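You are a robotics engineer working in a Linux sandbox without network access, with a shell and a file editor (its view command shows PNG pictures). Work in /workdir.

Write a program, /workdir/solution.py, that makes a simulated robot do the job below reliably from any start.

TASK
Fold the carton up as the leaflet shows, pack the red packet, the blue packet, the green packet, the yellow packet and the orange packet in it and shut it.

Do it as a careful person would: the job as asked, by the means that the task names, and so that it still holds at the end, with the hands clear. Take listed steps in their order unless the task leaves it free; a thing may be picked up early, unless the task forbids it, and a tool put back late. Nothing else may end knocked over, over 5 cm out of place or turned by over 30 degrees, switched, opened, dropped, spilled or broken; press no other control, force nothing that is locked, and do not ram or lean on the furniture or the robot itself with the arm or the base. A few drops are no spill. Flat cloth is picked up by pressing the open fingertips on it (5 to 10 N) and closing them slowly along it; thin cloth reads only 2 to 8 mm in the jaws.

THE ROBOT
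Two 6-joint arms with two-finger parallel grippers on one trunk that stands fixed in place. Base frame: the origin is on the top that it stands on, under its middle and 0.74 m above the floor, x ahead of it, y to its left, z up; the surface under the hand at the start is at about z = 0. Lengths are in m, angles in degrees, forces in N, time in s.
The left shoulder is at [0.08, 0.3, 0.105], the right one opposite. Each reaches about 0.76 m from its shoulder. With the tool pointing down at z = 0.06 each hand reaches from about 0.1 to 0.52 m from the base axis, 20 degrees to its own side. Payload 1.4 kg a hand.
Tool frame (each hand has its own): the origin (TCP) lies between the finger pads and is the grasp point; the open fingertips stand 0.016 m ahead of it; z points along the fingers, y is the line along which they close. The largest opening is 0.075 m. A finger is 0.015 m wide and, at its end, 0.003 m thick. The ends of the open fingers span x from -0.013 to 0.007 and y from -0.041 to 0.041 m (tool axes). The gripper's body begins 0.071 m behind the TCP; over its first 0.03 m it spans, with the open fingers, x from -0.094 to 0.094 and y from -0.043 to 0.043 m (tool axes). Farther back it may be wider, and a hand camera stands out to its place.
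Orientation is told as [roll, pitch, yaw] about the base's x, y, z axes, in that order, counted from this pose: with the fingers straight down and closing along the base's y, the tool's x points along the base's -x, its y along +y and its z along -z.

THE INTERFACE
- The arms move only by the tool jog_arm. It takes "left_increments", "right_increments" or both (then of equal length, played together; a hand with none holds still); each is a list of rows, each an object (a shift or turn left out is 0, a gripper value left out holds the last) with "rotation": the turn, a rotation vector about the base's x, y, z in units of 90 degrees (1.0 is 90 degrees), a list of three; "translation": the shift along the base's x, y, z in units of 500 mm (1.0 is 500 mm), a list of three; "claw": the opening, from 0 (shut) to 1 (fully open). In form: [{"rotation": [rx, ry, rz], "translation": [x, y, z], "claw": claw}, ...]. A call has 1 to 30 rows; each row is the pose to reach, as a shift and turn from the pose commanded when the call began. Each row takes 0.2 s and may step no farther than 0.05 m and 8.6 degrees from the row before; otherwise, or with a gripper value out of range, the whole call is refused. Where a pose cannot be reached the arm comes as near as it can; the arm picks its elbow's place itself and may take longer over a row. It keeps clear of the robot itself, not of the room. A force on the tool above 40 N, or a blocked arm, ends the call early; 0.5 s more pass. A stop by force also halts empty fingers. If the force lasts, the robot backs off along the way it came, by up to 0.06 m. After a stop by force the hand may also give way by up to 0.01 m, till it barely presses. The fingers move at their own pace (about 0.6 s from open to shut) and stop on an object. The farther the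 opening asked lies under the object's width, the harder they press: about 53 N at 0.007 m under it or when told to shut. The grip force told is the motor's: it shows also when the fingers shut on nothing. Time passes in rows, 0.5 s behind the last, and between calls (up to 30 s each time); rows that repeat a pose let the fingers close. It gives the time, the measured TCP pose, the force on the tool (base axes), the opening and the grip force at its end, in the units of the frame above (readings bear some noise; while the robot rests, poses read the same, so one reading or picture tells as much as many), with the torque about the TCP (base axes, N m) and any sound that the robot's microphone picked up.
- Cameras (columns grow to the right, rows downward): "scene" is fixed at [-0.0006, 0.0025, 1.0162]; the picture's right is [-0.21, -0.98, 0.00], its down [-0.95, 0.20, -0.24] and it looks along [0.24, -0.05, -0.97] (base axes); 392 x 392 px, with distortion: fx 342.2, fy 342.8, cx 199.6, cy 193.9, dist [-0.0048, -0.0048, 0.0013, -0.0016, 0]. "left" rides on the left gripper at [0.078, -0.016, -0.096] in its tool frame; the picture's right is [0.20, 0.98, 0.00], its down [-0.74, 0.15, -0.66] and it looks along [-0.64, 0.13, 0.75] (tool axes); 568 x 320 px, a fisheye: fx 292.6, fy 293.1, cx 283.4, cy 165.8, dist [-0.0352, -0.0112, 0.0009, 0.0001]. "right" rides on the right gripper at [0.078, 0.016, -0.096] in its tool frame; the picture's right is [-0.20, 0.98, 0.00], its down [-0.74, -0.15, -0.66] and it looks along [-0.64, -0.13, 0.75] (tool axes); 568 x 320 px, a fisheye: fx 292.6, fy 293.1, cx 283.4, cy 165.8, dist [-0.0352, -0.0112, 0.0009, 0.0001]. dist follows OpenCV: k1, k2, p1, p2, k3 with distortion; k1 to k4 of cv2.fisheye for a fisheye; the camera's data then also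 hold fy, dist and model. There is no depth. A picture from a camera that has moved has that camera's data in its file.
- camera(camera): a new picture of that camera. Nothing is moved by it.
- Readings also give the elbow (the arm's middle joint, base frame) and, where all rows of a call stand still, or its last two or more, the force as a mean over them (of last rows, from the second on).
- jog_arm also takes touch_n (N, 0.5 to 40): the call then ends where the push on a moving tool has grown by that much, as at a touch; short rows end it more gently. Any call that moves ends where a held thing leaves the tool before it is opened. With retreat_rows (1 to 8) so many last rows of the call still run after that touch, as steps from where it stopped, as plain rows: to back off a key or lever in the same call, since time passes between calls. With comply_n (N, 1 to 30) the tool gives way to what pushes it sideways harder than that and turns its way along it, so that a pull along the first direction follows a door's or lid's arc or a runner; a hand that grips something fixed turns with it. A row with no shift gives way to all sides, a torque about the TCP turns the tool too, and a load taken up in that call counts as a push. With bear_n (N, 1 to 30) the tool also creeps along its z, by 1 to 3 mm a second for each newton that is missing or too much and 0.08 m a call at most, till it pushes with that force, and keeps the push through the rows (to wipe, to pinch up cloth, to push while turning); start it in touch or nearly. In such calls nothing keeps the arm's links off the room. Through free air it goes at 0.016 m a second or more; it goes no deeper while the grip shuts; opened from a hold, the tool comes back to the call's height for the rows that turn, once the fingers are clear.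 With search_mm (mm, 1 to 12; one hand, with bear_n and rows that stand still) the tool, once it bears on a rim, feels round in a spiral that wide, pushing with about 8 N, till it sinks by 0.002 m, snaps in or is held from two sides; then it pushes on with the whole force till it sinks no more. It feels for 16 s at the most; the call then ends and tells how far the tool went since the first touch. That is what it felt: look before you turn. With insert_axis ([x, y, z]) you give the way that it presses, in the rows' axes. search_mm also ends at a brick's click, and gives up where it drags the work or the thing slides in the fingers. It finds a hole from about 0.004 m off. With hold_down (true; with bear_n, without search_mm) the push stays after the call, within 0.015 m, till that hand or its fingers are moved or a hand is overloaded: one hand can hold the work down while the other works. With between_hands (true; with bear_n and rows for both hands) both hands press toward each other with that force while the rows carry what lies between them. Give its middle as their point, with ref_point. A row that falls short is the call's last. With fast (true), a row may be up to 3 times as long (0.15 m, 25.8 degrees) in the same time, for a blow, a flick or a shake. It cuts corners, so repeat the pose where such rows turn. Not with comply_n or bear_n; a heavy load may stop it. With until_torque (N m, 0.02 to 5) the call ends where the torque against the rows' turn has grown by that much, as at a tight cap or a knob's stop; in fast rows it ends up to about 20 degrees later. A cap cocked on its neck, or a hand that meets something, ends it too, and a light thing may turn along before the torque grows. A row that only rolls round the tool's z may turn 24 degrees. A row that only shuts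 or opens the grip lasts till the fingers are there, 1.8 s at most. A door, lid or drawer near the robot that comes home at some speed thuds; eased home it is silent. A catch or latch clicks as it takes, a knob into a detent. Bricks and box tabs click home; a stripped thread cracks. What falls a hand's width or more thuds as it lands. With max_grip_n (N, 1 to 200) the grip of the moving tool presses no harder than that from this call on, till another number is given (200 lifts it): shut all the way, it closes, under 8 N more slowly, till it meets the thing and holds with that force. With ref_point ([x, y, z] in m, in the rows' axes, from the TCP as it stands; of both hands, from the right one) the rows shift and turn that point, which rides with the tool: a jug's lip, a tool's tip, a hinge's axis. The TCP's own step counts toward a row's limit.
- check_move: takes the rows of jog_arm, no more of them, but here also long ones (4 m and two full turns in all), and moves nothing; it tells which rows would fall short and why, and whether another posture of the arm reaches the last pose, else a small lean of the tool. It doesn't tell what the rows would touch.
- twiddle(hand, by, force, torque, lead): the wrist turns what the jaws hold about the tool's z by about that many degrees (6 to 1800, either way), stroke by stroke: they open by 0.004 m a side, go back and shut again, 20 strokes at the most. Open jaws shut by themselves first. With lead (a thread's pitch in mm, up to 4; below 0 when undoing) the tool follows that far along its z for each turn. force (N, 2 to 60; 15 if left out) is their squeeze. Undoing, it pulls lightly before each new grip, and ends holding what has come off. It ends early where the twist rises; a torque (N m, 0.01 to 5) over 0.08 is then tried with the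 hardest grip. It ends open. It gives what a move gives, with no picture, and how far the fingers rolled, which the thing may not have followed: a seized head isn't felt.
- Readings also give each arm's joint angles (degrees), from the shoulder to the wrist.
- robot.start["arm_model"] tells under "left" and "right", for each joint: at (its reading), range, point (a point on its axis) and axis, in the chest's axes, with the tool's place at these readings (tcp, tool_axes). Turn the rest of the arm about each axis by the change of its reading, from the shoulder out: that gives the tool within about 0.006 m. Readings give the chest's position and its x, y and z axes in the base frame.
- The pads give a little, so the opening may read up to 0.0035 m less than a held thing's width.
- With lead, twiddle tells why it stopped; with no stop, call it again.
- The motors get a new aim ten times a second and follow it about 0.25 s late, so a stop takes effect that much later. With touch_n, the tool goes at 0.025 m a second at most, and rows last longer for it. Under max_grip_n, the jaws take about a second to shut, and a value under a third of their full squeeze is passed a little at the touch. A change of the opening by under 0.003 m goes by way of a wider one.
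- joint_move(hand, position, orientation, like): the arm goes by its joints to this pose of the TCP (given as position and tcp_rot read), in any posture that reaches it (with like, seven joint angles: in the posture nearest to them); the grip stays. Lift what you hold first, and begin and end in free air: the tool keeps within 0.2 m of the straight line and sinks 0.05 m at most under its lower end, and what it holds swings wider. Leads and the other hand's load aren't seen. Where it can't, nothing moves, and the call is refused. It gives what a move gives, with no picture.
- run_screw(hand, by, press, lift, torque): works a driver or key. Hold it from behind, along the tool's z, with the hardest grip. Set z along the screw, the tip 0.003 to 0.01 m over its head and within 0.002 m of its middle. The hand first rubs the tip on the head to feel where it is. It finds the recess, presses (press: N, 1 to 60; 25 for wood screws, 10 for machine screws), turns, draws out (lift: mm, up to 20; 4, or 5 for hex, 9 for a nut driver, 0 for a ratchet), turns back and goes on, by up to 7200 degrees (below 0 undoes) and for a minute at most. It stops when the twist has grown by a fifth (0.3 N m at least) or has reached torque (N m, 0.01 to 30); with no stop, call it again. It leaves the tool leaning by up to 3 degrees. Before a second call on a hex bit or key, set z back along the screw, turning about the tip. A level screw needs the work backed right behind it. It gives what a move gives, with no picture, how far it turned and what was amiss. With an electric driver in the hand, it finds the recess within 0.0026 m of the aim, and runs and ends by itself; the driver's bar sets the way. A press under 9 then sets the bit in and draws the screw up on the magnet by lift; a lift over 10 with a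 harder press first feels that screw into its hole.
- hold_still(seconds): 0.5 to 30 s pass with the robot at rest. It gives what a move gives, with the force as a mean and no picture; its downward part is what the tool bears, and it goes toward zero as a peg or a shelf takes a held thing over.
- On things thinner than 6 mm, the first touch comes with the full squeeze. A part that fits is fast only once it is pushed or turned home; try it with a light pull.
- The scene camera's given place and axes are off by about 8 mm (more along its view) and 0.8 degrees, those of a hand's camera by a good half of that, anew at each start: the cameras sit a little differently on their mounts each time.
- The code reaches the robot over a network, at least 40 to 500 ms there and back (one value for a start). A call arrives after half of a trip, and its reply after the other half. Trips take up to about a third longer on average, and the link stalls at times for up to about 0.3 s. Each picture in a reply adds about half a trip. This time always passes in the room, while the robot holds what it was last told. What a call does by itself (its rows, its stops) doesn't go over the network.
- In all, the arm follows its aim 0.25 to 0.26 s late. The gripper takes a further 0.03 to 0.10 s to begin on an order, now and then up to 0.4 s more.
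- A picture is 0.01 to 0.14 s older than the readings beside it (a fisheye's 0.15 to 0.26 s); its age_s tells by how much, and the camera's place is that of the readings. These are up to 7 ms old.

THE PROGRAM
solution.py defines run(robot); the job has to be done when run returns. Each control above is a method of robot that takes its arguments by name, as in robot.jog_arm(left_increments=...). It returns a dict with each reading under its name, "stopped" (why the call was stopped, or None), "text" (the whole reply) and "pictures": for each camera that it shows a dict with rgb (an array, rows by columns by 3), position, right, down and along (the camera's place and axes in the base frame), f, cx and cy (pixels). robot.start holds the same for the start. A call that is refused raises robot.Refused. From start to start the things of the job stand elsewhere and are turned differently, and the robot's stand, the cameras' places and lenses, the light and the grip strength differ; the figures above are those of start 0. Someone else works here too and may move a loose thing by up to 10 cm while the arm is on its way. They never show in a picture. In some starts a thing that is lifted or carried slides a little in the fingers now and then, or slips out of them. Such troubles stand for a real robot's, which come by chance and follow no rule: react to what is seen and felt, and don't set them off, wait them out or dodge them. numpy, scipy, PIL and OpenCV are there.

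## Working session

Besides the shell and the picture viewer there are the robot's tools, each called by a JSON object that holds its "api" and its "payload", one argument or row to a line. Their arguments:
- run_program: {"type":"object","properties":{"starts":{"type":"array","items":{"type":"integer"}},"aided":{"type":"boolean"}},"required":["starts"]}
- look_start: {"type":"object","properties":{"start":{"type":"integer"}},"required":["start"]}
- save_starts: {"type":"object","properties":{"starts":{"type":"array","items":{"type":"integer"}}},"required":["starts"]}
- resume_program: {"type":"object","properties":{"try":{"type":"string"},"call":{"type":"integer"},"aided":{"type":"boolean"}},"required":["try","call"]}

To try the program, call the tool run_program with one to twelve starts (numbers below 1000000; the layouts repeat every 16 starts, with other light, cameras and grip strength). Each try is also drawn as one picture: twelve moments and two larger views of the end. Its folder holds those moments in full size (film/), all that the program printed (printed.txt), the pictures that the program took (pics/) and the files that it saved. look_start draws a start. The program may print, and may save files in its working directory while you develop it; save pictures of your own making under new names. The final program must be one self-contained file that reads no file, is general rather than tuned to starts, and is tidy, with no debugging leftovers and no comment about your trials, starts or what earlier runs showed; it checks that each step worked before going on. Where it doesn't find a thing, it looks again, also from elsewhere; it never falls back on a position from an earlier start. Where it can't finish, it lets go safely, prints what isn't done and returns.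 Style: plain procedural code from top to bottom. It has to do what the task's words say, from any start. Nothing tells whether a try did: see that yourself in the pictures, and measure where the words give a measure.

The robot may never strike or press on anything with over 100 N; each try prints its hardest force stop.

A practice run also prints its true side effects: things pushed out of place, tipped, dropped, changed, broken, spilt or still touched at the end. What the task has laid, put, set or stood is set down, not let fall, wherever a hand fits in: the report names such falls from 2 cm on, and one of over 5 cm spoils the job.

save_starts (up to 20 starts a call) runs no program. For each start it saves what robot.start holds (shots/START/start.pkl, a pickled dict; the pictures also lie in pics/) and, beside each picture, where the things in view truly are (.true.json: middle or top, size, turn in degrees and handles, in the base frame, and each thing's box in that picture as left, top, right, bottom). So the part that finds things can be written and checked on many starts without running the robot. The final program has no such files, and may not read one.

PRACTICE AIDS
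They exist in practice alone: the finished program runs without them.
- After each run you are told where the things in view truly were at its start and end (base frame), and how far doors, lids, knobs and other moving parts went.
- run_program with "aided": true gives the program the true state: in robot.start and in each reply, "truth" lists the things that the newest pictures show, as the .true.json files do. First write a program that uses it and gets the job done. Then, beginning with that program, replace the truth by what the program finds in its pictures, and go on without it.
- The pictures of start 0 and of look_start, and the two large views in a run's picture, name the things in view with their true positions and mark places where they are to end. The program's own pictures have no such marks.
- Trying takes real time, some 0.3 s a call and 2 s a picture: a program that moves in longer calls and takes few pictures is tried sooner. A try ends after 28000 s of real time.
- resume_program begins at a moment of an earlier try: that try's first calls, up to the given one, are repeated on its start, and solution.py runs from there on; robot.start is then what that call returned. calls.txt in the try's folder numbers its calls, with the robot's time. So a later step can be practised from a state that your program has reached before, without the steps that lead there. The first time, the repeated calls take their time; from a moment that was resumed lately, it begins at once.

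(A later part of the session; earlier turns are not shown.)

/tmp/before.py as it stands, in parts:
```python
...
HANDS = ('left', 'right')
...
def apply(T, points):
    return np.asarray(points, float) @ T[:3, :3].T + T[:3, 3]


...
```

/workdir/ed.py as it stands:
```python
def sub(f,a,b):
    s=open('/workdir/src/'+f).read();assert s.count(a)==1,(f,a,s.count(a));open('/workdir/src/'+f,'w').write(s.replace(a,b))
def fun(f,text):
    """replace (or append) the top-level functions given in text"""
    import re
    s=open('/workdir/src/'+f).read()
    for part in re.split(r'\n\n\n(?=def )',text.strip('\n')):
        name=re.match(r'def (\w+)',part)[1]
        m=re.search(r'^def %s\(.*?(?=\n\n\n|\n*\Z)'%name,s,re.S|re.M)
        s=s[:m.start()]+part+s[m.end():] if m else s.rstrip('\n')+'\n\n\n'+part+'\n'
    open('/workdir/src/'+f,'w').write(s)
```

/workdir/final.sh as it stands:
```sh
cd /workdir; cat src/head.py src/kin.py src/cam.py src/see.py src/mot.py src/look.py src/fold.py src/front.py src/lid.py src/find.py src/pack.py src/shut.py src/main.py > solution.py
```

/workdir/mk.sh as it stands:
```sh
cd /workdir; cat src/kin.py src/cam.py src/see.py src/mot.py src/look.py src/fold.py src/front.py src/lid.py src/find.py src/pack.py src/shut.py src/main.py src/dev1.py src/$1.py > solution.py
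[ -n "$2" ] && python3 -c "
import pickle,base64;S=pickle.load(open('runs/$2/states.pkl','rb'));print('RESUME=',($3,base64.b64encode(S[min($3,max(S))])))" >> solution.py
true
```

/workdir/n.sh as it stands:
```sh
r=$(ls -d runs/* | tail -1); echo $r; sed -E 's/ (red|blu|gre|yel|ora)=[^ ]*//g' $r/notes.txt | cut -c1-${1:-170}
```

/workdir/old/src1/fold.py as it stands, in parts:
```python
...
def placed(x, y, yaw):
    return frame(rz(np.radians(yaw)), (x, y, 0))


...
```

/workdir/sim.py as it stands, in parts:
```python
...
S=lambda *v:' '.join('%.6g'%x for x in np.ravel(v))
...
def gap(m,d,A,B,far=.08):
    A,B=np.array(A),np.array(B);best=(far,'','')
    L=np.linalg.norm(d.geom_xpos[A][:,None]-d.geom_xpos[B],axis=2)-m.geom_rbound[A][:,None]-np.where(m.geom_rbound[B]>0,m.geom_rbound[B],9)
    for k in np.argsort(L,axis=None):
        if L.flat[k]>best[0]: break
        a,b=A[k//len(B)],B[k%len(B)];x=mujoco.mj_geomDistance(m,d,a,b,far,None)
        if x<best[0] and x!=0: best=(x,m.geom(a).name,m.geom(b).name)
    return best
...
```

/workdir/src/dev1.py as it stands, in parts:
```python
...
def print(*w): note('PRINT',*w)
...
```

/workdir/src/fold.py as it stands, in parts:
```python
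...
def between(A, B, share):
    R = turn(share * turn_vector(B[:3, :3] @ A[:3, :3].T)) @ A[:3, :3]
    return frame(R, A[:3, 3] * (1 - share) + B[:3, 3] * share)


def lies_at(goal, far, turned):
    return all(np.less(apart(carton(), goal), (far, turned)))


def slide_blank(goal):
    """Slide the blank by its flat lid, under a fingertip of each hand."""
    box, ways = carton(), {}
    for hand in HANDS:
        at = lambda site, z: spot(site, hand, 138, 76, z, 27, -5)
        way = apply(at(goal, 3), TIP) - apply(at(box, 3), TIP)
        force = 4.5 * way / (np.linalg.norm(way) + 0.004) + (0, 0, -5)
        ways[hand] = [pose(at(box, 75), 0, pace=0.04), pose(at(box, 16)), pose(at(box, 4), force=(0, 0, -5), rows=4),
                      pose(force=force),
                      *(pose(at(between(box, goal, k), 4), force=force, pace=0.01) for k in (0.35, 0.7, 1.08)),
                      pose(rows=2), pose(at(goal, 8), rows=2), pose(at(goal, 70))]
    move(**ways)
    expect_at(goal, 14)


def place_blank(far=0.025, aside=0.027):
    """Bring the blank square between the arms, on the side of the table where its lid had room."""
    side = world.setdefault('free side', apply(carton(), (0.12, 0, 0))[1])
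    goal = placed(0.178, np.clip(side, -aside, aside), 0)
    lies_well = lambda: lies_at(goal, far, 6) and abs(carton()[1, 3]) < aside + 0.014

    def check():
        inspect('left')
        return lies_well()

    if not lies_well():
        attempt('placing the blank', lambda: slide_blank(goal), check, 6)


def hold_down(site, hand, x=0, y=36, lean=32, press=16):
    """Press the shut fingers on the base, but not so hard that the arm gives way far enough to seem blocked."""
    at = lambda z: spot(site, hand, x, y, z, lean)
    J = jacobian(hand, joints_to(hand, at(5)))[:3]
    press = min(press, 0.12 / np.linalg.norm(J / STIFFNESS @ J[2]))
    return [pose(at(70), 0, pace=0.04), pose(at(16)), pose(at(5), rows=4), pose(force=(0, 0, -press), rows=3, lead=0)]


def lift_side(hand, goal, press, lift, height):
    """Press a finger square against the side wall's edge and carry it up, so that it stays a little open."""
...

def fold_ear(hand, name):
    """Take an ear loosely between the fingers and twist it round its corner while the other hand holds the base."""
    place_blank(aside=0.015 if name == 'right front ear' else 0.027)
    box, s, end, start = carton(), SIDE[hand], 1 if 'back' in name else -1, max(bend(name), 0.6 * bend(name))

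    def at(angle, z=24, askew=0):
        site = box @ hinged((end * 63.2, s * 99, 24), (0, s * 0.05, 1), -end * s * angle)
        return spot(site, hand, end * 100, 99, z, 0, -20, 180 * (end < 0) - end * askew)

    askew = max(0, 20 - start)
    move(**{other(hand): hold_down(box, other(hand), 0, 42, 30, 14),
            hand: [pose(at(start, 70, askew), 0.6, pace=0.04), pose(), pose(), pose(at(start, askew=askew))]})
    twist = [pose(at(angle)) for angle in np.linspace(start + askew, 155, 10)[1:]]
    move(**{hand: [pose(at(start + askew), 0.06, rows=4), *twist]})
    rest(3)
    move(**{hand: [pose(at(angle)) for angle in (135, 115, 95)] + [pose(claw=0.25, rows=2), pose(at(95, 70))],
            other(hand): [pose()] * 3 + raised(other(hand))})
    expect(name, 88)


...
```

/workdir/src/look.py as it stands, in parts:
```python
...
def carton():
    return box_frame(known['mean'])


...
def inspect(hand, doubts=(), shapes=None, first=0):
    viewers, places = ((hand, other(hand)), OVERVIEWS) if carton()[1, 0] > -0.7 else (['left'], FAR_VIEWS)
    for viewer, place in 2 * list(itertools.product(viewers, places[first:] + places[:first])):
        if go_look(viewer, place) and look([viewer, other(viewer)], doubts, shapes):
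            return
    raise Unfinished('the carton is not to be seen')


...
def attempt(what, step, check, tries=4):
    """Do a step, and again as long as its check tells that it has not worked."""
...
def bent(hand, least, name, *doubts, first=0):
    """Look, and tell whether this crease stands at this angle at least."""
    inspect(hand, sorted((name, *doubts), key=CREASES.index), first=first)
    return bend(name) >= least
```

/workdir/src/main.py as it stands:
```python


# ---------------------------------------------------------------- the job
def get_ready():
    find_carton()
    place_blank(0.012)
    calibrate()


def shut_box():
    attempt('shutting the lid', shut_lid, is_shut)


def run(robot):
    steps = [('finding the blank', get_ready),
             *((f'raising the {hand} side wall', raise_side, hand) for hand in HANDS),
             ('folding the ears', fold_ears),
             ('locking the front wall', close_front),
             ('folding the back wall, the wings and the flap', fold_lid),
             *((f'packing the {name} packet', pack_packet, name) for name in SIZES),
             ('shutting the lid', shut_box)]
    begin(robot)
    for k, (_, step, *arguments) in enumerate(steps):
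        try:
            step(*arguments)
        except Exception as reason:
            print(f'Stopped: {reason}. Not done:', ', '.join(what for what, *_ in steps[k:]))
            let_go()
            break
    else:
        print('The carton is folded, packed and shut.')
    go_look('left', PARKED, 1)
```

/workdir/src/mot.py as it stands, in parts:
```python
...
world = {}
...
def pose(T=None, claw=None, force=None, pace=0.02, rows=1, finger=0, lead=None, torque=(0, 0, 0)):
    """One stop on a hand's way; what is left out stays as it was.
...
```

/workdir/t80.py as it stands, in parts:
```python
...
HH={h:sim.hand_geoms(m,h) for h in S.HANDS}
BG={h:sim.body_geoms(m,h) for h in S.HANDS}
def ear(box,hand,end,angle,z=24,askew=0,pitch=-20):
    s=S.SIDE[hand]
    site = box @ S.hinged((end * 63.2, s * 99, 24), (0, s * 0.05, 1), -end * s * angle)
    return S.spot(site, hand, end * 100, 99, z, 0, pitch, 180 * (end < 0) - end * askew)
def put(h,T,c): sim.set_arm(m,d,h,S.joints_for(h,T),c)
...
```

View /workdir/v/m.png

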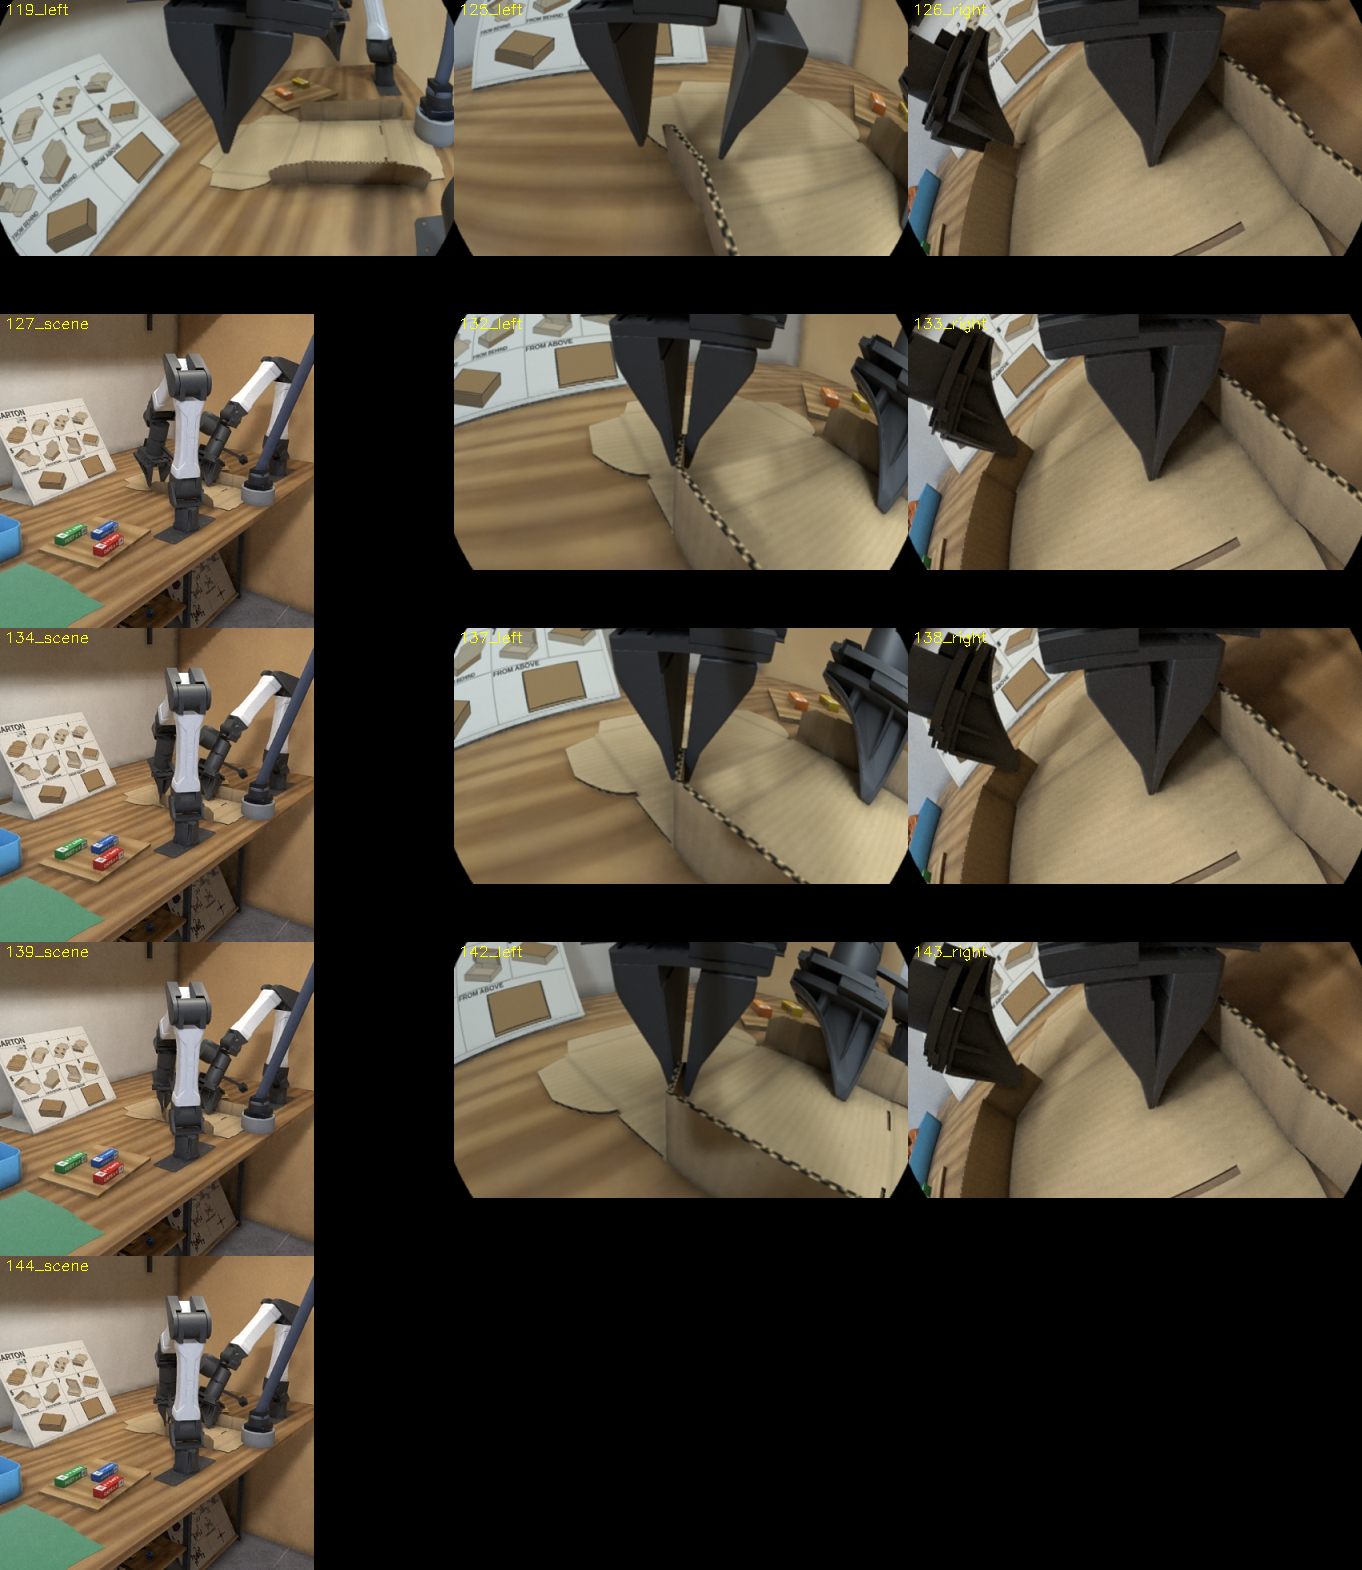

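```bash
cd /workdir && for r in runs/06[0-9]_* runs/07[0-9]_* runs/08[0-6]_*; do [ -f $r/notes.txt ] || continue; grep -q slide_blank $r/notes.txt || continue; printf '%s L%d: ' ${r#runs/} $(( ${r##*start} % 16 )); awk '/LOOK/{if(p){printf "%s:%s>%s  ",n,last,$5;p=0};last=$5} /slide_blank/{p=1;n=$1}' $r/notes.txt; echo; done | sort -k2,2V | cut -c1-210
```

```text
062_start16 L0: 15:>177,-21,-2  
079_start304 L0: 15:>172,-9,-8  20:172,-9,-8>179,-20,-2  
081_start400 L0: 15:>177,-18,-2  
061_start1 L1: 15:>178,-28,2  
074_start209 L1: 15:>176,-27,2  
079_start305 L1: 15:>177,-28,2  
081_start401 L1: 15:>178,-29,2  
061_start2 L2: 15:>180,-34,1  
063_start34 L2: 15:>178,-27,-2  
072_start114 L2: 15:>180,-35,2  87:183,-41,2>179,-30,1  
079_start306 L2: 15:>180,-33,1  119:184,-30,1>180,-17,1  
081_start402 L2: 15:>180,-23,-3  
061_start3 L3: 15:>179,25,-1  
063_start35 L3: 15:>182,28,-3  
074_start211 L3: 15:>170,10,7  20:170,10,7>172,12,6  25:172,12,6>173,13,6  30:173,13,6>173,14,5  35:173,14,5>174,15,5  40:174,15,5>174,16,5  
079_start211 L3: 15:>182,26,-2  
079_start307 L3: 15:>181,25,-1  
081_start403 L3: 15:>179,25,0  
062_start20 L4: 15:>184,-30,1  130:192,-36,0>175,-17,2  
063_start20 L4: 15:>185,-29,0  
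072_start100 L4: 15:>180,-30,0  124:188,-30,-1>177,-19,1  
079_start308 L4: 15:>181,-28,-1  
062_start21 L5: 15:>183,-33,3  125:189,-32,3>177,-17,1  
072_start101 L5: 15:>182,-36,2  117:188,-35,2>179,-17,1  
081_start405 L5: 15:>182,-35,3  116:188,-36,2>178,-19,1  
062_start22 L6: 15:>184,-23,3  
063_start22 L6: 15:>185,-24,3  
072_start102 L6: 15:>183,-31,2  118:190,-34,2>177,-17,1  
079_start310 L6: 15:>182,-34,3  118:187,-34,2>177,-19,1  
061_start7 L7: 15:>175,-49,10  20:175,-49,10>178,-31,2  
072_start103 L7: 15:>177,-45,8  20:177,-45,8>180,-28,1  
081_start407 L7: 15:>176,-38,4  20:176,-38,4>179,-25,1  
083_start503 L7: 15:>183,-63,16  20:183,-63,16>179,-44,8  25:179,-44,8>179,-33,4  138:183,-32,3>179,-21,1  
086_start2007 L7: 15:>183,-62,16  20:183,-62,16>179,-50,11  25:179,-50,11>178,-40,7  30:178,-40,7>179,-34,4  35:179,-34,4>179,-33,4  40:179,-33,4>179,-33,4  
061_start8 L8: 15:>186,-18,0  
072_start104 L8: 15:>187,-16,-1  
081_start408 L8: 15:>184,-17,-2  
061_start9 L9: 15:>169,53,-8  20:169,53,-8>182,32,-1  
072_start105 L9: 15:>170,73,-16  20:170,73,-16>175,48,-7  25:175,48,-7>180,35,-2  123:182,37,-1>177,18,0  
081_start409 L9: 15:>172,47,-6  20:172,47,-6>180,30,-1  116:184,34,-1>177,16,0  
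083_start505 L9: 15:>170,48,-6  20:170,48,-6>181,29,0  114:189,30,-1>175,16,0  
086_start2009 L9: 15:>169,58,-11  20:169,58,-11>180,34,-1  
061_start10 L10: 15:>177,24,0  148:169,23,-6>180,26,1  
072_start106 L10: 15:>177,24,0  
079_start314 L10: 15:>180,26,-2  
062_start27 L11: 15:>178,-28,0  
063_start27 L11: 15:>178,-28,0  122:185,-31,0>178,-19,1  
072_start107 L11: 15:>178,-29,0  119:181,-29,0>179,-18,1  
079_start315 L11: 15:>177,-27,0  117:181,-30,0>178,-16,1  
081_start411 L11: 15:>178,-27,0  120:182,-30,0>179,-17,0  
083_start507 L11: 15:>179,-32,1  134:184,-34,1>179,-22,1  
061_start12 L12: 15:>182,-12,1  
063_start44 L12: 15:>182,-10,0  89:193,30,-3>179,-8,-1  
072_start108 L12: 15:>176,-5,-3  
079_start316 L12: 15:>179,-6,-2  
081_start412 L12: 15:>183,-9,0  
062_start29 L13: 15:>180,-37,2  70:182,-42,2>180,-29,1  163:185,-33,0>177,-17,0  
063_start29 L13: 15:>179,-37,2  123:185,-32,2>176,-18,1  
072_start109 L13: 15:>180,-32,2  
081_start413 L13: 15:>180,-33,2  116:185,-33,1>177,-18,1  
062_start30 L14: 15:>179,25,1  
063_start30 L14: 15:>180,24,1  
072_start110 L14: 15:>179,24,0  
079_start318 L14: 15:>182,27,-1  121:185,30,-1>177,15,-1  
062_start31 L15: 15:>185,-31,1  
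079_start319 L15: 15:>186,-30,2  113:189,-30,2>176,-15,1  
081_start415 L15: 15:>187,-32,2  116:191,-29,2>176,-17,1  
```

```bash
cd /workdir && . ./env.sh && python3 - <<'E'
from ed import *
sub('fold.py','''def slide_blank(goal):
    """Slide the blank by its flat lid, under a fingertip of each hand."""''','''def slide_blank(goal, stretch):
    """Slide the blank by its flat lid, under a fingertip of each hand; as it lags, their way is stretched."""''')
sub('fold.py','''                      *(pose(at(between(box, goal, k), 4), force=force, pace=0.01) for k in (0.35, 0.7, 1.08)),
                      pose(rows=2), pose(at(goal, 8), rows=2), pose(at(goal, 70))]''','''                      *(pose(at(between(box, goal, stretch * k / 3), 4), force=force, pace=0.01) for k in (1, 2, 3)),
                      pose(rows=2), pose(at(between(box, goal, stretch - 0.08), 8), rows=2), pose(at(goal, 70))]''')
fun('fold.py','''
def place_blank(far=0.025, aside=0.027):
    """Bring the blank square between the arms, on the side of the table where its lid had room."""
    side = world.setdefault('free side', apply(carton(), (0.12, 0, 0))[1])
    goal = placed(0.178, np.clip(side, -aside, aside), 0)
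    stretches, limits = itertools.count(1.08, 0.15), iter([far, far, *np.linspace(far, 0.025, 7)])
    lies_well = lambda: lies_at(goal, next(limits), 6) and abs(carton()[1, 3]) < aside + 0.014

    def check():
        inspect('left')
        return lies_well()

    if not lies_well():
        attempt('placing the blank', lambda: slide_blank(goal, next(stretches)), check, 8)


def fold_ears():
    """At a front ear the hand comes near its own shoulder, so the blank has to lie nearer the middle."""
    for hand in HANDS:
        for name, most in ((hand + ' back ear', 0.027), (hand + ' front ear', 0.014)):
            asides = (most / 2 ** k for k in itertools.count())
            attempt('folding the ' + name, lambda: fold_ear(hand, name, next(asides)), lambda: bent(hand, 78, name), 6)
''')
sub('fold.py','def fold_ear(hand, name):','def fold_ear(hand, name, aside):')
sub('fold.py',"place_blank(aside=0.015 if name == 'right front ear' else 0.027)","place_blank(0.012 + aside / 3, aside)")
sub('main.py',"attempt('shutting the lid', shut_lid, is_shut)","attempt('shutting the lid', shut_lid, is_shut, 6)")
E
sh final.sh; cat > t81.py <<'E'
from t80 import *
for b in [(162,14,-6),(166,25,-6),(172,28,-6),(178,28,-6),(162,-14,6),(166,-25,6),(172,-28,6),(178,-28,3),(185,-28,3)]:
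    box=S.placed(b[0]/1000,b[1]/1000,b[2]);body=[]
    for a in range(-10,156,5):
        put('left',ear(box,'left',-1,a,askew=max(0,20-a)),.06 if a>20 else .6);mujoco.mj_kinematics(m,d)
        g=sim.gap(m,d,HH['left'],BG['left']);body.append((round(g[0]*1000),a,*g[1:]))
    print(b,min(body))
E
python3 t81.py; grep -A12 "robot's body" runs/079_start318/notes.txt | cut -c1-170 | head -8;  grep -B3 "robot's body" runs/079_start318/notes.txt | cut -c1-170 | head -4; echo > src/e0x.py; sh mk.sh e0x
```

```text
(162, 14, -6) (31, 100, 'l_cam25', 'l_sh13')
(166, 25, -6) (21, 105, 'l_cam25', 'l_sh13')
(172, 28, -6) (21, 105, 'l_cam25', 'l_sh13')
(178, 28, -6) (23, 105, 'l_cam25', 'l_sh13')
(162, -14, 6) (4, 5, 'l_root4', 'pole')
(166, -25, 6) (3, 5, 'l_root4', 'pole')
(172, -28, 6) (7, 5, 'l_root4', 'pole')
(178, -28, 3) (17, 10, 'l_root4', 'pole')
(185, -28, 3) (24, 0, 'l_root4', 'pole')
   ! 100 jog_arm left hand out of reach, row 21 (row 21: the arm would meet the robot's body
   ! 103 jog_arm left hand out of reach, row 2 (row 2: the arm would meet the robot's body
106 fold_ear box=172,32,2,-1,0 LF=153 LS=80 | l -18,80,25 e1,-1,0 f1,-2,0 w4/1
107 rest LS=81
108 fold_ear LF=88 LS=80 | l -46,61,72 e0,-1,0 f-2,-1,-3 w19/0 | r 14,-43,67 e0,1,2 f1,0,-3 w0/44
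111 LOOK l 0.71 186,31,0 err 14,-1,1 LF=86(-2) 3s
112 fold_ear | l 13,46,3 e0,5,-2 f0,-2,13 w0/44 | r 113,-107,22 e-1,-1,-1 f1,0,2 w45/0
114 fold_ear box=171,31,2,-1,0 RB=152 RS=84 | r 45,-80,26 e-1,2,1 f-4,-1,-1 w4/1
95 fold_ear LB=89 LS=85 | l 73,59,71 e2,1,-1 f0,0,-3 w19/0 | r 13,-47,66 e1,1,1 f1,-1,-2 w0/44
98 LOOK l 0.70 184,30,0 err 13,-1,0 LS=78(-7) LB=91(+2) 2s
99 fold_ear | l -87,105,24 e0,2,0 f0,0,2 w45/0 | r 16,-47,3 e2,-4,-2 f-1,1,12 w0/44
   ! 100 jog_arm left hand out of reach, row 21 (row 21: the arm would meet the robot's body
```

{"api": "run_program", "payload": {
  "starts": [2007,2009,604,2019],
  "aided": true
}}

```text
start 2007: the program ran to its end; ended at 957 s after 380 calls; force stops 0; side effects: none; picture: runs/088_start2007/film.png
truly, at the start (base frame, m): carton middle [0.213, -0.088, 0.002], turned -56.0 degrees; red packet middle [0.311, 0.195, 0.019], turned -168.0 degrees; carton inside top [0.214, -0.087, 0.003], turned -56.0 degrees; blue packet middle [0.358, 0.261, 0.018], turned -168.0 degrees; green packet middle [0.288, 0.303, 0.019], turned -168.0 degrees; yellow packet middle [0.37, -0.449, 0.018], turned -115.0 degrees; orange packet middle [0.281, -0.452, 0.018], turned -115.0 degrees; left order board middle [0.329, 0.255, 0.005], turned 102.0 degrees; right order board middle [0.326, -0.451, 0.005], turned 155.0 degrees; carton left lid wing middle [0.299, 0.1, 0.002], turned to 0.0 degrees (shut 90.0, open 0.0); carton lid flap middle [0.423, 0.053, 0.002], turned to 0.0 degrees (shut 90.0, open 0.0); carton right front ear middle [0.203, -0.238, 0.002], turned to -0.0 degrees (shut 90.0, open 0.0); orange t-shirt middle [0.411, 0.579, 0.035], its own corners (two of the hem, then the upper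 outer ends) [[0.383, 0.545, 0.006], [0.394, 0.603, 0.005], [0.379, 0.665, 0.005], [0.448, 0.531, 0.005]], the middle of its top edge [0.427, 0.635, 0.026], 20% lying open; blue washing tub middle [0.4, 0.58, 0.035], turned -90.0 degrees; carton lid middle [0.357, 0.008, 0.002], turned to -0.0 degrees (shut 90.0, open 0.0); carton left back ear middle [0.22, 0.06, 0.002], turned to 0.0 degrees (shut 90.0, open 0.0)
truly, at the end (base frame, m): left order board middle [0.329, 0.255, 0.005], turned 102.0 degrees; carton wall top middle [0.264, 0.084, 0.047], turned to 80.7 degrees (shut 90.0, open 0.0); right order board middle [0.326, -0.451, 0.005], turned 155.0 degrees; carton front wall middle [0.263, 0.087, 0.024], turned to 89.4 degrees (shut 90.0, open 0.0); carton inner wall middle [0.264, 0.08, 0.026], turned to 98.3 degrees (shut 90.0, open 0.0); carton back wall middle [0.28, -0.046, 0.024], turned to 87.4 degrees (shut 90.0, open 0.0); carton lid middle [0.273, 0.014, 0.043], turned to 95.6 degrees (shut 90.0, open 0.0); carton left side middle [0.367, 0.033, 0.024], turned to 90.2 degrees (shut 90.0, open 0.0); carton right side middle [0.176, 0.008, 0.024], turned to 89.8 degrees (shut 90.0, open 0.0); carton right lid wing middle [0.182, 0.004, 0.026], turned to 92.6 degrees (shut 90.0, open 0.0); orange t-shirt middle [0.411, 0.579, 0.035], its own corners (two of the hem, then the upper outer ends) [[0.383, 0.545, 0.006], [0.394, 0.603, 0.005], [0.379, 0.665, 0.005], [0.448, 0.531, 0.005]], the middle of its top edge [0.427, 0.635, 0.026], 20% lying open; blue washing tub middle [0.4, 0.58, 0.035], turned -90.0 degrees; dish cloth middle [0.116, 0.594, 0.0], its own corners [[-0.011, 0.724, 0.001], [-0.016, 0.475, 0.001], [0.237, 0.468, 0.001], [0.241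, 0.717, 0.001]], 100% lying open; carton leaflet middle [0.63, -0.1, 0.133], turned -94.0 degrees
truly, parts that move: carton left lid wing turns from 90 (shut) to 0 (open) degrees: 0 at the start, 0 to 158.3 on the way, 93.8 at the end; carton lid flap turns from 90 (shut) to 0 (open) degrees: 0 at the start, -20.2 to 109.4 on the way, 83.9 at the end; carton right front ear turns from 90 (shut) to 0 (open) degrees: -0 at the start, -28.9 to 152.1 on the way, 89.6 at the end; carton lid turns from 90 (shut) to 0 (open) degrees: -0 at the start, -1 to 95.6 on the way, 95.6 at the end; carton left back ear turns from 90 (shut) to 0 (open) degrees: 0 at the start, -28.7 to 152.9 on the way, 89.4 at the end; carton left side turns from 90 (shut) to 0 (open) degrees: 0 at the start, 0 to 146.9 on the way, 90.2 at the end; carton right side turns from 90 (shut) to 0 (open) degrees: 0 at the start, 0 to 147 on the way, 89.8 at the end; carton back wall turns from 90 (shut) to 0 (open) degrees: -0 at the start, -0.9 to 90.6 on the way, 87.4 at the end

start 2009: the program ran to its end; ended at 1070 s after 388 calls; force stops 1, the hardest at 40 N; side effects: none; picture: runs/088_start2009/film.png
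truly, at the start (base frame, m): carton middle [0.186, 0.096, 0.002], turned -120.0 degrees; red packet middle [0.124, 0.522, 0.019], turned 98.0 degrees; blue packet middle [0.187, 0.471, 0.018], turned 98.0 degrees; green packet middle [0.232, 0.538, 0.019], turned 98.0 degrees; yellow packet middle [0.326, -0.287, 0.018], turned 130.0 degrees; orange packet middle [0.361, -0.204, 0.018], turned 130.0 degrees; right order board middle [0.344, -0.246, 0.005], turned 40.0 degrees; carton left back ear middle [0.322, 0.156, 0.002], turned to 0.0 degrees (shut 90.0, open 0.0); carton leaflet middle [0.616, 0.262, 0.133], turned -82.0 degrees; carton left side middle [0.245, 0.2, 0.002], turned to 0.0 degrees (shut 90.0, open 0.0); carton left lid wing middle [0.393, 0.104, 0.002], turned to 0.0 degrees (shut 90.0, open 0.0); carton left front ear middle [0.165, 0.245, 0.002], turned to -0.0 degrees (shut 90.0, open 0.0); carton right lid wing middle [0.286, -0.085, 0.002], turned to 0.0 degrees (shut 90.0, open 0.0); carton lid flap middle [0.406, -0.028, 0.002], turned to 0.0 degrees (shut 90.0, open 0.0); carton back wall middle [0.264, 0.052, 0.002], turned to -0.0 degrees (shut 90.0, open 0.0); carton lid middle [0.337, 0.011, 0.002], turned to -0.0 degrees (shut 90.0, open 0.0)
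truly, at the end (base frame, m): right order board middle [0.348, -0.251, 0.005], turned 38.0 degrees; carton wall top middle [0.264, 0.083, 0.047], turned to 82.5 degrees (shut 90.0, open 0.0); carton front wall middle [0.264, 0.086, 0.024], turned to 89.4 degrees (shut 90.0, open 0.0); carton inner wall middle [0.265, 0.079, 0.025], turned to 96.5 degrees (shut 90.0, open 0.0); left order board middle [0.182, 0.501, 0.005], turned 8.0 degrees; carton back wall middle [0.279, -0.047, 0.024], turned to 87.4 degrees (shut 90.0, open 0.0); carton lid middle [0.272, 0.013, 0.043], turned to 95.6 degrees (shut 90.0, open 0.0); carton left side middle [0.367, 0.031, 0.024], turned to 89.7 degrees (shut 90.0, open 0.0); carton right side middle [0.175, 0.009, 0.024], turned to 89.7 degrees (shut 90.0, open 0.0); carton right lid wing middle [0.181, 0.004, 0.026], turned to 92.9 degrees (shut 90.0, open 0.0); carton leaflet middle [0.616, 0.262, 0.133], turned -82.0 degrees
truly, parts that move: carton left back ear turns from 90 (shut) to 0 (open) degrees: 0 at the start, -28.7 to 151.3 on the way, 90.4 at the end; carton left side turns from 90 (shut) to 0 (open) degrees: 0 at the start, 0 to 146.9 on the way, 89.7 at the end; carton left lid wing turns from 90 (shut) to 0 (open) degrees: 0 at the start, 0 to 158.4 on the way, 94 at the end; carton left front ear turns from 90 (shut) to 0 (open) degrees: -0 at the start, -28.8 to 153.2 on the way, 89.6 at the end; carton right lid wing turns from 90 (shut) to 0 (open) degrees: 0 at the start, 0 to 157.1 on the way, 92.9 at the end; carton lid flap turns from 90 (shut) to 0 (open) degrees: 0 at the start, -19.1 to 113.7 on the way, 84 at the end; carton back wall turns from 90 (shut) to 0 (open) degrees: -0 at the start, -0.9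 to 90.6 on the way, 87.4 at the end; carton lid turns from 90 (shut) to 0 (open) degrees: -0 at the start, -1.1 to 95.6 on the way, 95.6 at the end

start 604: the program ran to its end; ended at 868 s after 350 calls; force stops 0; side effects: none; picture: runs/088_start604/film.png
truly, at the start (base frame, m): carton middle [0.163, 0.011, 0.002], turned -101.0 degrees; red packet middle [0.307, 0.41, 0.019], turned -23.0 degrees; carton inside top [0.165, 0.01, 0.003], turned -101.0 degrees; blue packet middle [0.231, 0.383, 0.018], turned -23.0 degrees; green packet middle [0.264, 0.309, 0.019], turned -23.0 degrees; yellow packet middle [0.248, -0.343, 0.018], turned 118.0 degrees; orange packet middle [0.299, -0.27, 0.018], turned 118.0 degrees; right order board middle [0.273, -0.306, 0.005], turned 28.0 degrees; left order board middle [0.258, 0.371, 0.005], turned -113.0 degrees; carton right lid wing middle [0.317, -0.128, 0.002], turned to 0.0 degrees (shut 90.0, open 0.0); carton left lid wing middle [0.356, 0.085, 0.002], turned to 0.0 degrees (shut 90.0, open 0.0); carton left back ear middle [0.272, 0.111, 0.002], turned to 0.0 degrees (shut 90.0, open 0.0); carton right back ear middle [0.229, -0.122, 0.002], turned to 0.0 degrees (shut 90.0, open 0.0); carton lid flap middle [0.412, -0.035, 0.002], turned to 0.0 degrees (shut 90.0, open 0.0); carton left side middle [0.185, 0.128, 0.002], turned to 0.0 degrees (shut 90.0, open 0.0); carton leaflet middle [0.562, -0.045, 0.133], turned -100.0 degrees
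truly, at the end (base frame, m): carton inside top [0.275, 0.036, 0.003], turned -174.0 degrees; right order board middle [0.273, -0.306, 0.005], turned 28.0 degrees; left order board middle [0.258, 0.372, 0.005], turned -113.0 degrees; carton wall top middle [0.268, 0.101, 0.047], turned to 82.4 degrees (shut 90.0, open 0.0); carton front wall middle [0.268, 0.104, 0.024], turned to 89.4 degrees (shut 90.0, open 0.0); carton inner wall middle [0.269, 0.097, 0.025], turned to 96.6 degrees (shut 90.0, open 0.0); carton lid flap middle [0.269, 0.092, 0.022], turned to 83.9 degrees (shut 90.0, open 0.0); carton lid middle [0.276, 0.031, 0.043], turned to 95.6 degrees (shut 90.0, open 0.0); carton back wall middle [0.283, -0.03, 0.024], turned to 87.4 degrees (shut 90.0, open 0.0); carton left side middle [0.371, 0.048, 0.024], turned to 90.1 degrees (shut 90.0, open 0.0); carton right side middle [0.179, 0.027, 0.024], turned to 89.7 degrees (shut 90.0, open 0.0); carton right lid wing middle [0.185, 0.022, 0.026], turned to 92.8 degrees (shut 90.0, open 0.0); carton leaflet middle [0.563, -0.045, 0.133], turned -100.0 degrees; orange t-shirt middle [0.411, 0.679, 0.035], its own corners (two of the hem, then the upper outer ends) [[0.383, 0.645, 0.006], [0.394, 0.703, 0.005], [0.379, 0.765, 0.005], [0.448, 0.631, 0.005]], the middle of its top edge [0.427, 0.735, 0.026], 20% lying open; blue washing tub middle [0.4, 0.68, 0.035], turned -90.0 degrees
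truly, parts that move: carton right lid wing turns from 90 (shut) to 0 (open) degrees: 0 at the start, 0 to 158 on the way, 92.8 at the end; carton left lid wing turns from 90 (shut) to 0 (open) degrees: 0 at the start, 0 to 158.6 on the way, 93.9 at the end; carton left back ear turns from 90 (shut) to 0 (open) degrees: 0 at the start, -39.5 to 152.6 on the way, 89.4 at the end; carton right back ear turns from 90 (shut) to 0 (open) degrees: 0 at the start, -28.1 to 152.8 on the way, 89.6 at the end; carton lid flap turns from 90 (shut) to 0 (open) degrees: 0 at the start, -20.1 to 115.5 on the way, 83.9 at the end; carton left side turns from 90 (shut) to 0 (open) degrees: 0 at the start, 0 to 149.5 on the way, 90.1 at the end; carton left front ear turns from 90 (shut) to 0 (open) degrees: -0 at the start, -39.6 to 150.7 on the way, 89.6 at the end; carton back wall turns from 90 (shut) to 0 (open) degrees: -0 at the start, -1 to 90.7 on the way, 87.4 at the end

start 2019: the program ran to its end; ended at 908 s after 368 calls; force stops 1, the hardest at 40 N; side effects: none; picture: runs/088_start2019/film.png
truly, at the start (base frame, m): carton middle [0.185, 0.024, 0.002], turned -78.0 degrees; red packet middle [0.404, 0.298, 0.019], turned -106.0 degrees; blue packet middle [0.368, 0.371, 0.018], turned -106.0 degrees; green packet middle [0.298, 0.329, 0.019], turned -106.0 degrees; yellow packet middle [0.288, -0.279, 0.018], turned -33.0 degrees; orange packet middle [0.277, -0.368, 0.018], turned -33.0 degrees; left order board middle [0.36, 0.342, 0.005], turned 164.0 degrees; right order board middle [0.282, -0.324, 0.005], turned -123.0 degrees; carton left lid wing middle [0.334, 0.167, 0.002], turned to 0.0 degrees (shut 90.0, open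 0.0); carton left back ear middle [0.247, 0.159, 0.002], turned to 0.0 degrees (shut 90.0, open 0.0); carton lid flap middle [0.432, 0.076, 0.002], turned to 0.0 degrees (shut 90.0, open 0.0); carton lid middle [0.354, 0.06, 0.002], turned to -0.0 degrees (shut 90.0, open 0.0); carton right back ear middle [0.296, -0.074, 0.002], turned to 0.0 degrees (shut 90.0, open 0.0); carton right lid wing middle [0.379, -0.046, 0.002], turned to 0.0 degrees (shut 90.0, open 0.0); carton right side middle [0.209, -0.093, 0.002], turned to 0.0 degrees (shut 90.0, open 0.0); carton back wall middle [0.272, 0.042, 0.002], turned to -0.0 degrees (shut 90.0, open 0.0)
truly, at the end (base frame, m): right order board middle [0.282, -0.324, 0.005], turned -123.0 degrees; left order board middle [0.36, 0.342, 0.005], turned 164.0 degrees; carton wall top middle [0.271, 0.081, 0.047], turned to 82.7 degrees (shut 90.0, open 0.0); carton front wall middle [0.27, 0.084, 0.024], turned to 89.4 degrees (shut 90.0, open 0.0); carton inner wall middle [0.271, 0.077, 0.025], turned to 96.3 degrees (shut 90.0, open 0.0); carton back wall middle [0.285, -0.05, 0.024], turned to 87.4 degrees (shut 90.0, open 0.0); carton lid middle [0.278, 0.01, 0.043], turned to 95.6 degrees (shut 90.0, open 0.0); carton left side middle [0.373, 0.027, 0.024], turned to 90.2 degrees (shut 90.0, open 0.0); carton right side middle [0.181, 0.007, 0.024], turned to 89.8 degrees (shut 90.0, open 0.0); carton right lid wing middle [0.187, 0.003, 0.026], turned to 92.1 degrees (shut 90.0, open 0.0); orange t-shirt middle [0.411, 0.679, 0.035], its own corners (two of the hem, then the upper outer ends) [[0.383, 0.645, 0.006], [0.394, 0.703, 0.005], [0.379, 0.765, 0.005], [0.448, 0.631, 0.005]], the middle of its top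 edge [0.427, 0.735, 0.026], 20% lying open; carton leaflet middle [0.635, -0.063, 0.133], turned -95.0 degrees; blue washing tub middle [0.4, 0.68, 0.035], turned -90.0 degrees
truly, parts that move: carton left lid wing turns from 90 (shut) to 0 (open) degrees: 0 at the start, 0 to 158.5 on the way, 93.8 at the end; carton left back ear turns from 90 (shut) to 0 (open) degrees: 0 at the start, -26.9 to 152 on the way, 89.4 at the end; carton lid flap turns from 90 (shut) to 0 (open) degrees: 0 at the start, -18.2 to 111.6 on the way, 83.9 at the end; carton lid turns from 90 (shut) to 0 (open) degrees: -0 at the start, -0.8 to 95.6 on the way, 95.6 at the end; carton right back ear turns from 90 (shut) to 0 (open) degrees: 0 at the start, -29.1 to 153.9 on the way, 89.6 at the end; carton right lid wing turns from 90 (shut) to 0 (open) degrees: 0 at the start, 0 to 156.9 on the way, 92.1 at the end; carton right side turns from 90 (shut) to 0 (open) degrees: 0 at the start, 0 to 147 on the way, 89.8 at the end; carton back wall turns from 90 (shut) to 0 (open) degrees: -0 at the start, -1 to 90.6 on the way, 87.4 at the end
```

```bash
cd /workdir && sh final.sh; for r in runs/088_*; do echo "== $r"; awk '/LOOK/{if(p){printf "%s:%s>%s  ",n,last,$5;p=0};last=$5} /slide_blank/{p=1;n=$1}' $r/notes.txt; echo; grep -v '   cmd' $r/notes.txt | sed -E 's/ (red|blu|gre|yel|ora)=[^ ]*//g' | grep -B5 -A3 "PRINT [a-z]" | cut -c1-175; done
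```

```text
== runs/088_start2007
15:>183,-66,18  20:183,-66,18>176,-49,10  25:176,-49,10>177,-35,5  68:179,-42,4>180,-26,1  
46 lift_side box=181,-39,2,5,0 LS=10 | l -7,95,11 e-1,-10,-4 f-3,21,-1 w75/0 | r -11,-41,2 e-6,-3,-3 f2,-7,20 w0/44
47 lift_side LS=12 | l -7,95,12 e-1,-9,-6 f-3,20,-2 w75/0
48 lift_side | l -6,94,11 e-1,-8,-7 f-3,21,-2 w75/1
49 lift_side LS=14 | l -7,94,12 e-1,-8,-9 f-3,19,-2 w75/0
50 lift_side LS=0 | l 21,-4,44 e26,-105,22 f-1,1,1 w75/0
PRINT raising the left side wall: the finger slid off the edge
51 let_go | l 20,-7,89 e-1,-3,4 f1,0,-2 w75/0
52 let_go box=181,-40,2,5,0 | r -10,-37,86 e2,3,1 f1,-1,-2 w15/0
55 LOOK l 0.74 177,-39,4 err -4,1,-1 LS=0(+0) LF=0(+0) LB=0(+0) 4s
--
57 lift_side box=181,-41,2,5,0 LS=8 | l -3,94,10 e-1,-9,-5 f-3,21,-2 w75/0 | r -11,-42,2 e-7,-3,-3 f0,-8,20 w0/45
58 lift_side box=181,-42,2,5,0 LS=12 | l -3,95,12 e-1,-8,-6 f-3,20,-1 w75/1
59 lift_side LS=14 | l -3,95,12 e-1,-8,-7 f-2,20,-2 w75/1
60 lift_side LS=15 | l -3,94,12 e-1,-7,-8 f-3,19,-2 w75/1
61 lift_side LS=0 | l 23,-1,41 e26,-101,19 f1,2,0 w75/0
PRINT raising the left side wall: the finger slid off the edge
62 let_go LS=1 | l 22,-4,91 e-2,-3,6 f1,1,-2 w75/0
63 let_go box=182,-43,2,5,0 | r -10,-36,89 e1,4,4 f1,0,-2 w15/0
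66 LOOK l 0.76 179,-42,4 err -3,1,-1 LS=0(-1) LF=0(+0) LB=0(+0) 5s
== runs/088_start2009
15:>170,57,-10  20:170,57,-10>182,30,0  104:172,31,-4>181,19,-1  
90 fold_side RB=-13 RF=-14 RS=85 | l -1,36,69 e3,-1,4 f0,0,-2 w0/37 | r -4,-64,88 e0,-1,-1 f0,1,-2 w75/0
93 LOOK r 0.71 184,31,0 err -2,-2,0 RS=87(+1) RF=-15(-1) RB=-13(+0) 5s
94 fold_ear RW=0 | l 96,102,24 e-2,1,0 f0,0,2 w45/0 | r -6,-48,3 e-3,-4,-2 f1,1,11 w0/38
   ! 95 jog_arm stopped in row 9 (right hand): the force on the tool passed its limit at 40 N (the readings are from after the stop)
97 fold_ear box=176,36,2,-5,0 LB=25 LS=90 RF=-13 | l 92,78,24 e0,0,0 f1,0,0 w5/0
PRINT folding the left back ear: stopped in row 9 (right hand): the force on the tool passed its limit at 40 N (the readings are from after the stop); the commanded pose is no
98 let_go LB=15 LS=85 | l 95,76,89 e3,-2,4 f1,1,-1 w20/0
99 let_go box=176,35,2,-5,0 | r 10,-40,89 e0,2,4 f-1,0,-1 w15/0
102 LOOK l 0.71 172,31,-4 err -4,-4,1 LB=14(-1) 3s
== runs/088_start2019
15:>179,25,-1  
131 rest F=18 T=71
132 crease_top box=243,-13,5,267,3 B=2 F=20 I=2 L=2 T=39 | l -129,35,78 e1,-1,1 f1,1,-2 w30/0 | r 46,-23,69 e-1,1,4 f1,1,-2 w0/46
135 LOOK l 0.71 235,-11,-92 err -8,2,1 F=-9(-29) T=29(-9) I=-4(-5) 4s
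   ! 136 jog_arm stopped in row 25 (left hand): the force on the tool passed its limit at 40 N (the readings are from after the stop)
138 roll_front box=243,-13,4,267,2 B=4 L=3 | l -172,36,4 e0,0,0 f0,1,0 w0/0 | r 47,-24,9 e0,0,0 f1,1,0 w0/46
PRINT locking the front wall: stopped in row 25 (left hand): the force on the tool passed its limit at 40 N (the readings are from after the stop); the commanded pose is now t
139 let_go LS=84 | l -170,37,89 e2,1,4 f1,-1,-2 w16/0
140 let_go box=242,-16,5,267,3 B=2 L=2 | r 43,-23,86 e0,0,1 f0,0,-3 w15/0
143 LOOK l 0.67 235,-14,-92 err -7,2,1 F=22(+2) T=36(-2) I=-4(-6) 9s
== runs/088_start604
15:>182,-12,1  
318 turn_box box=272,18,2,-85,0 | l -1,90,75 e1,0,0 f-1,0,-3 w22/0
321 LOOK l 0.63 268,18,-84 err -4,0,1 1s
322 lift_lying_lid | l -66,-8,47 e-2,-2,-3 f0,1,5 w0/41 | r 249,-4,52 e0,-3,-1 f-1,0,2 w0/45
323 lift_lying_lid B=91 L=19 | r 57,-11,100 e-5,-7,5 f4,-5,0 w20/0
324 lift_lying_lid box=272,18,1,-85,0 L=68 P=61 RB=91 | r 28,-10,80 e-15,-6,29 f7,0,16 w74/0
PRINT shutting the lid: the lid is caught on something
325 let_go box=273,21,1,-85,0 L=56 P=51 | l -66,-7,78 e-3,2,-7 f-2,1,-4 w15/0
326 let_go box=273,29,2,-86,0 B=85 L=46 | r 38,-11,90 e-1,0,5 f1,1,-1 w75/0
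329 LOOK l 0.63 269,27,-86 err -4,-2,0 B=49 L=33 P=53(+2) 4s
```

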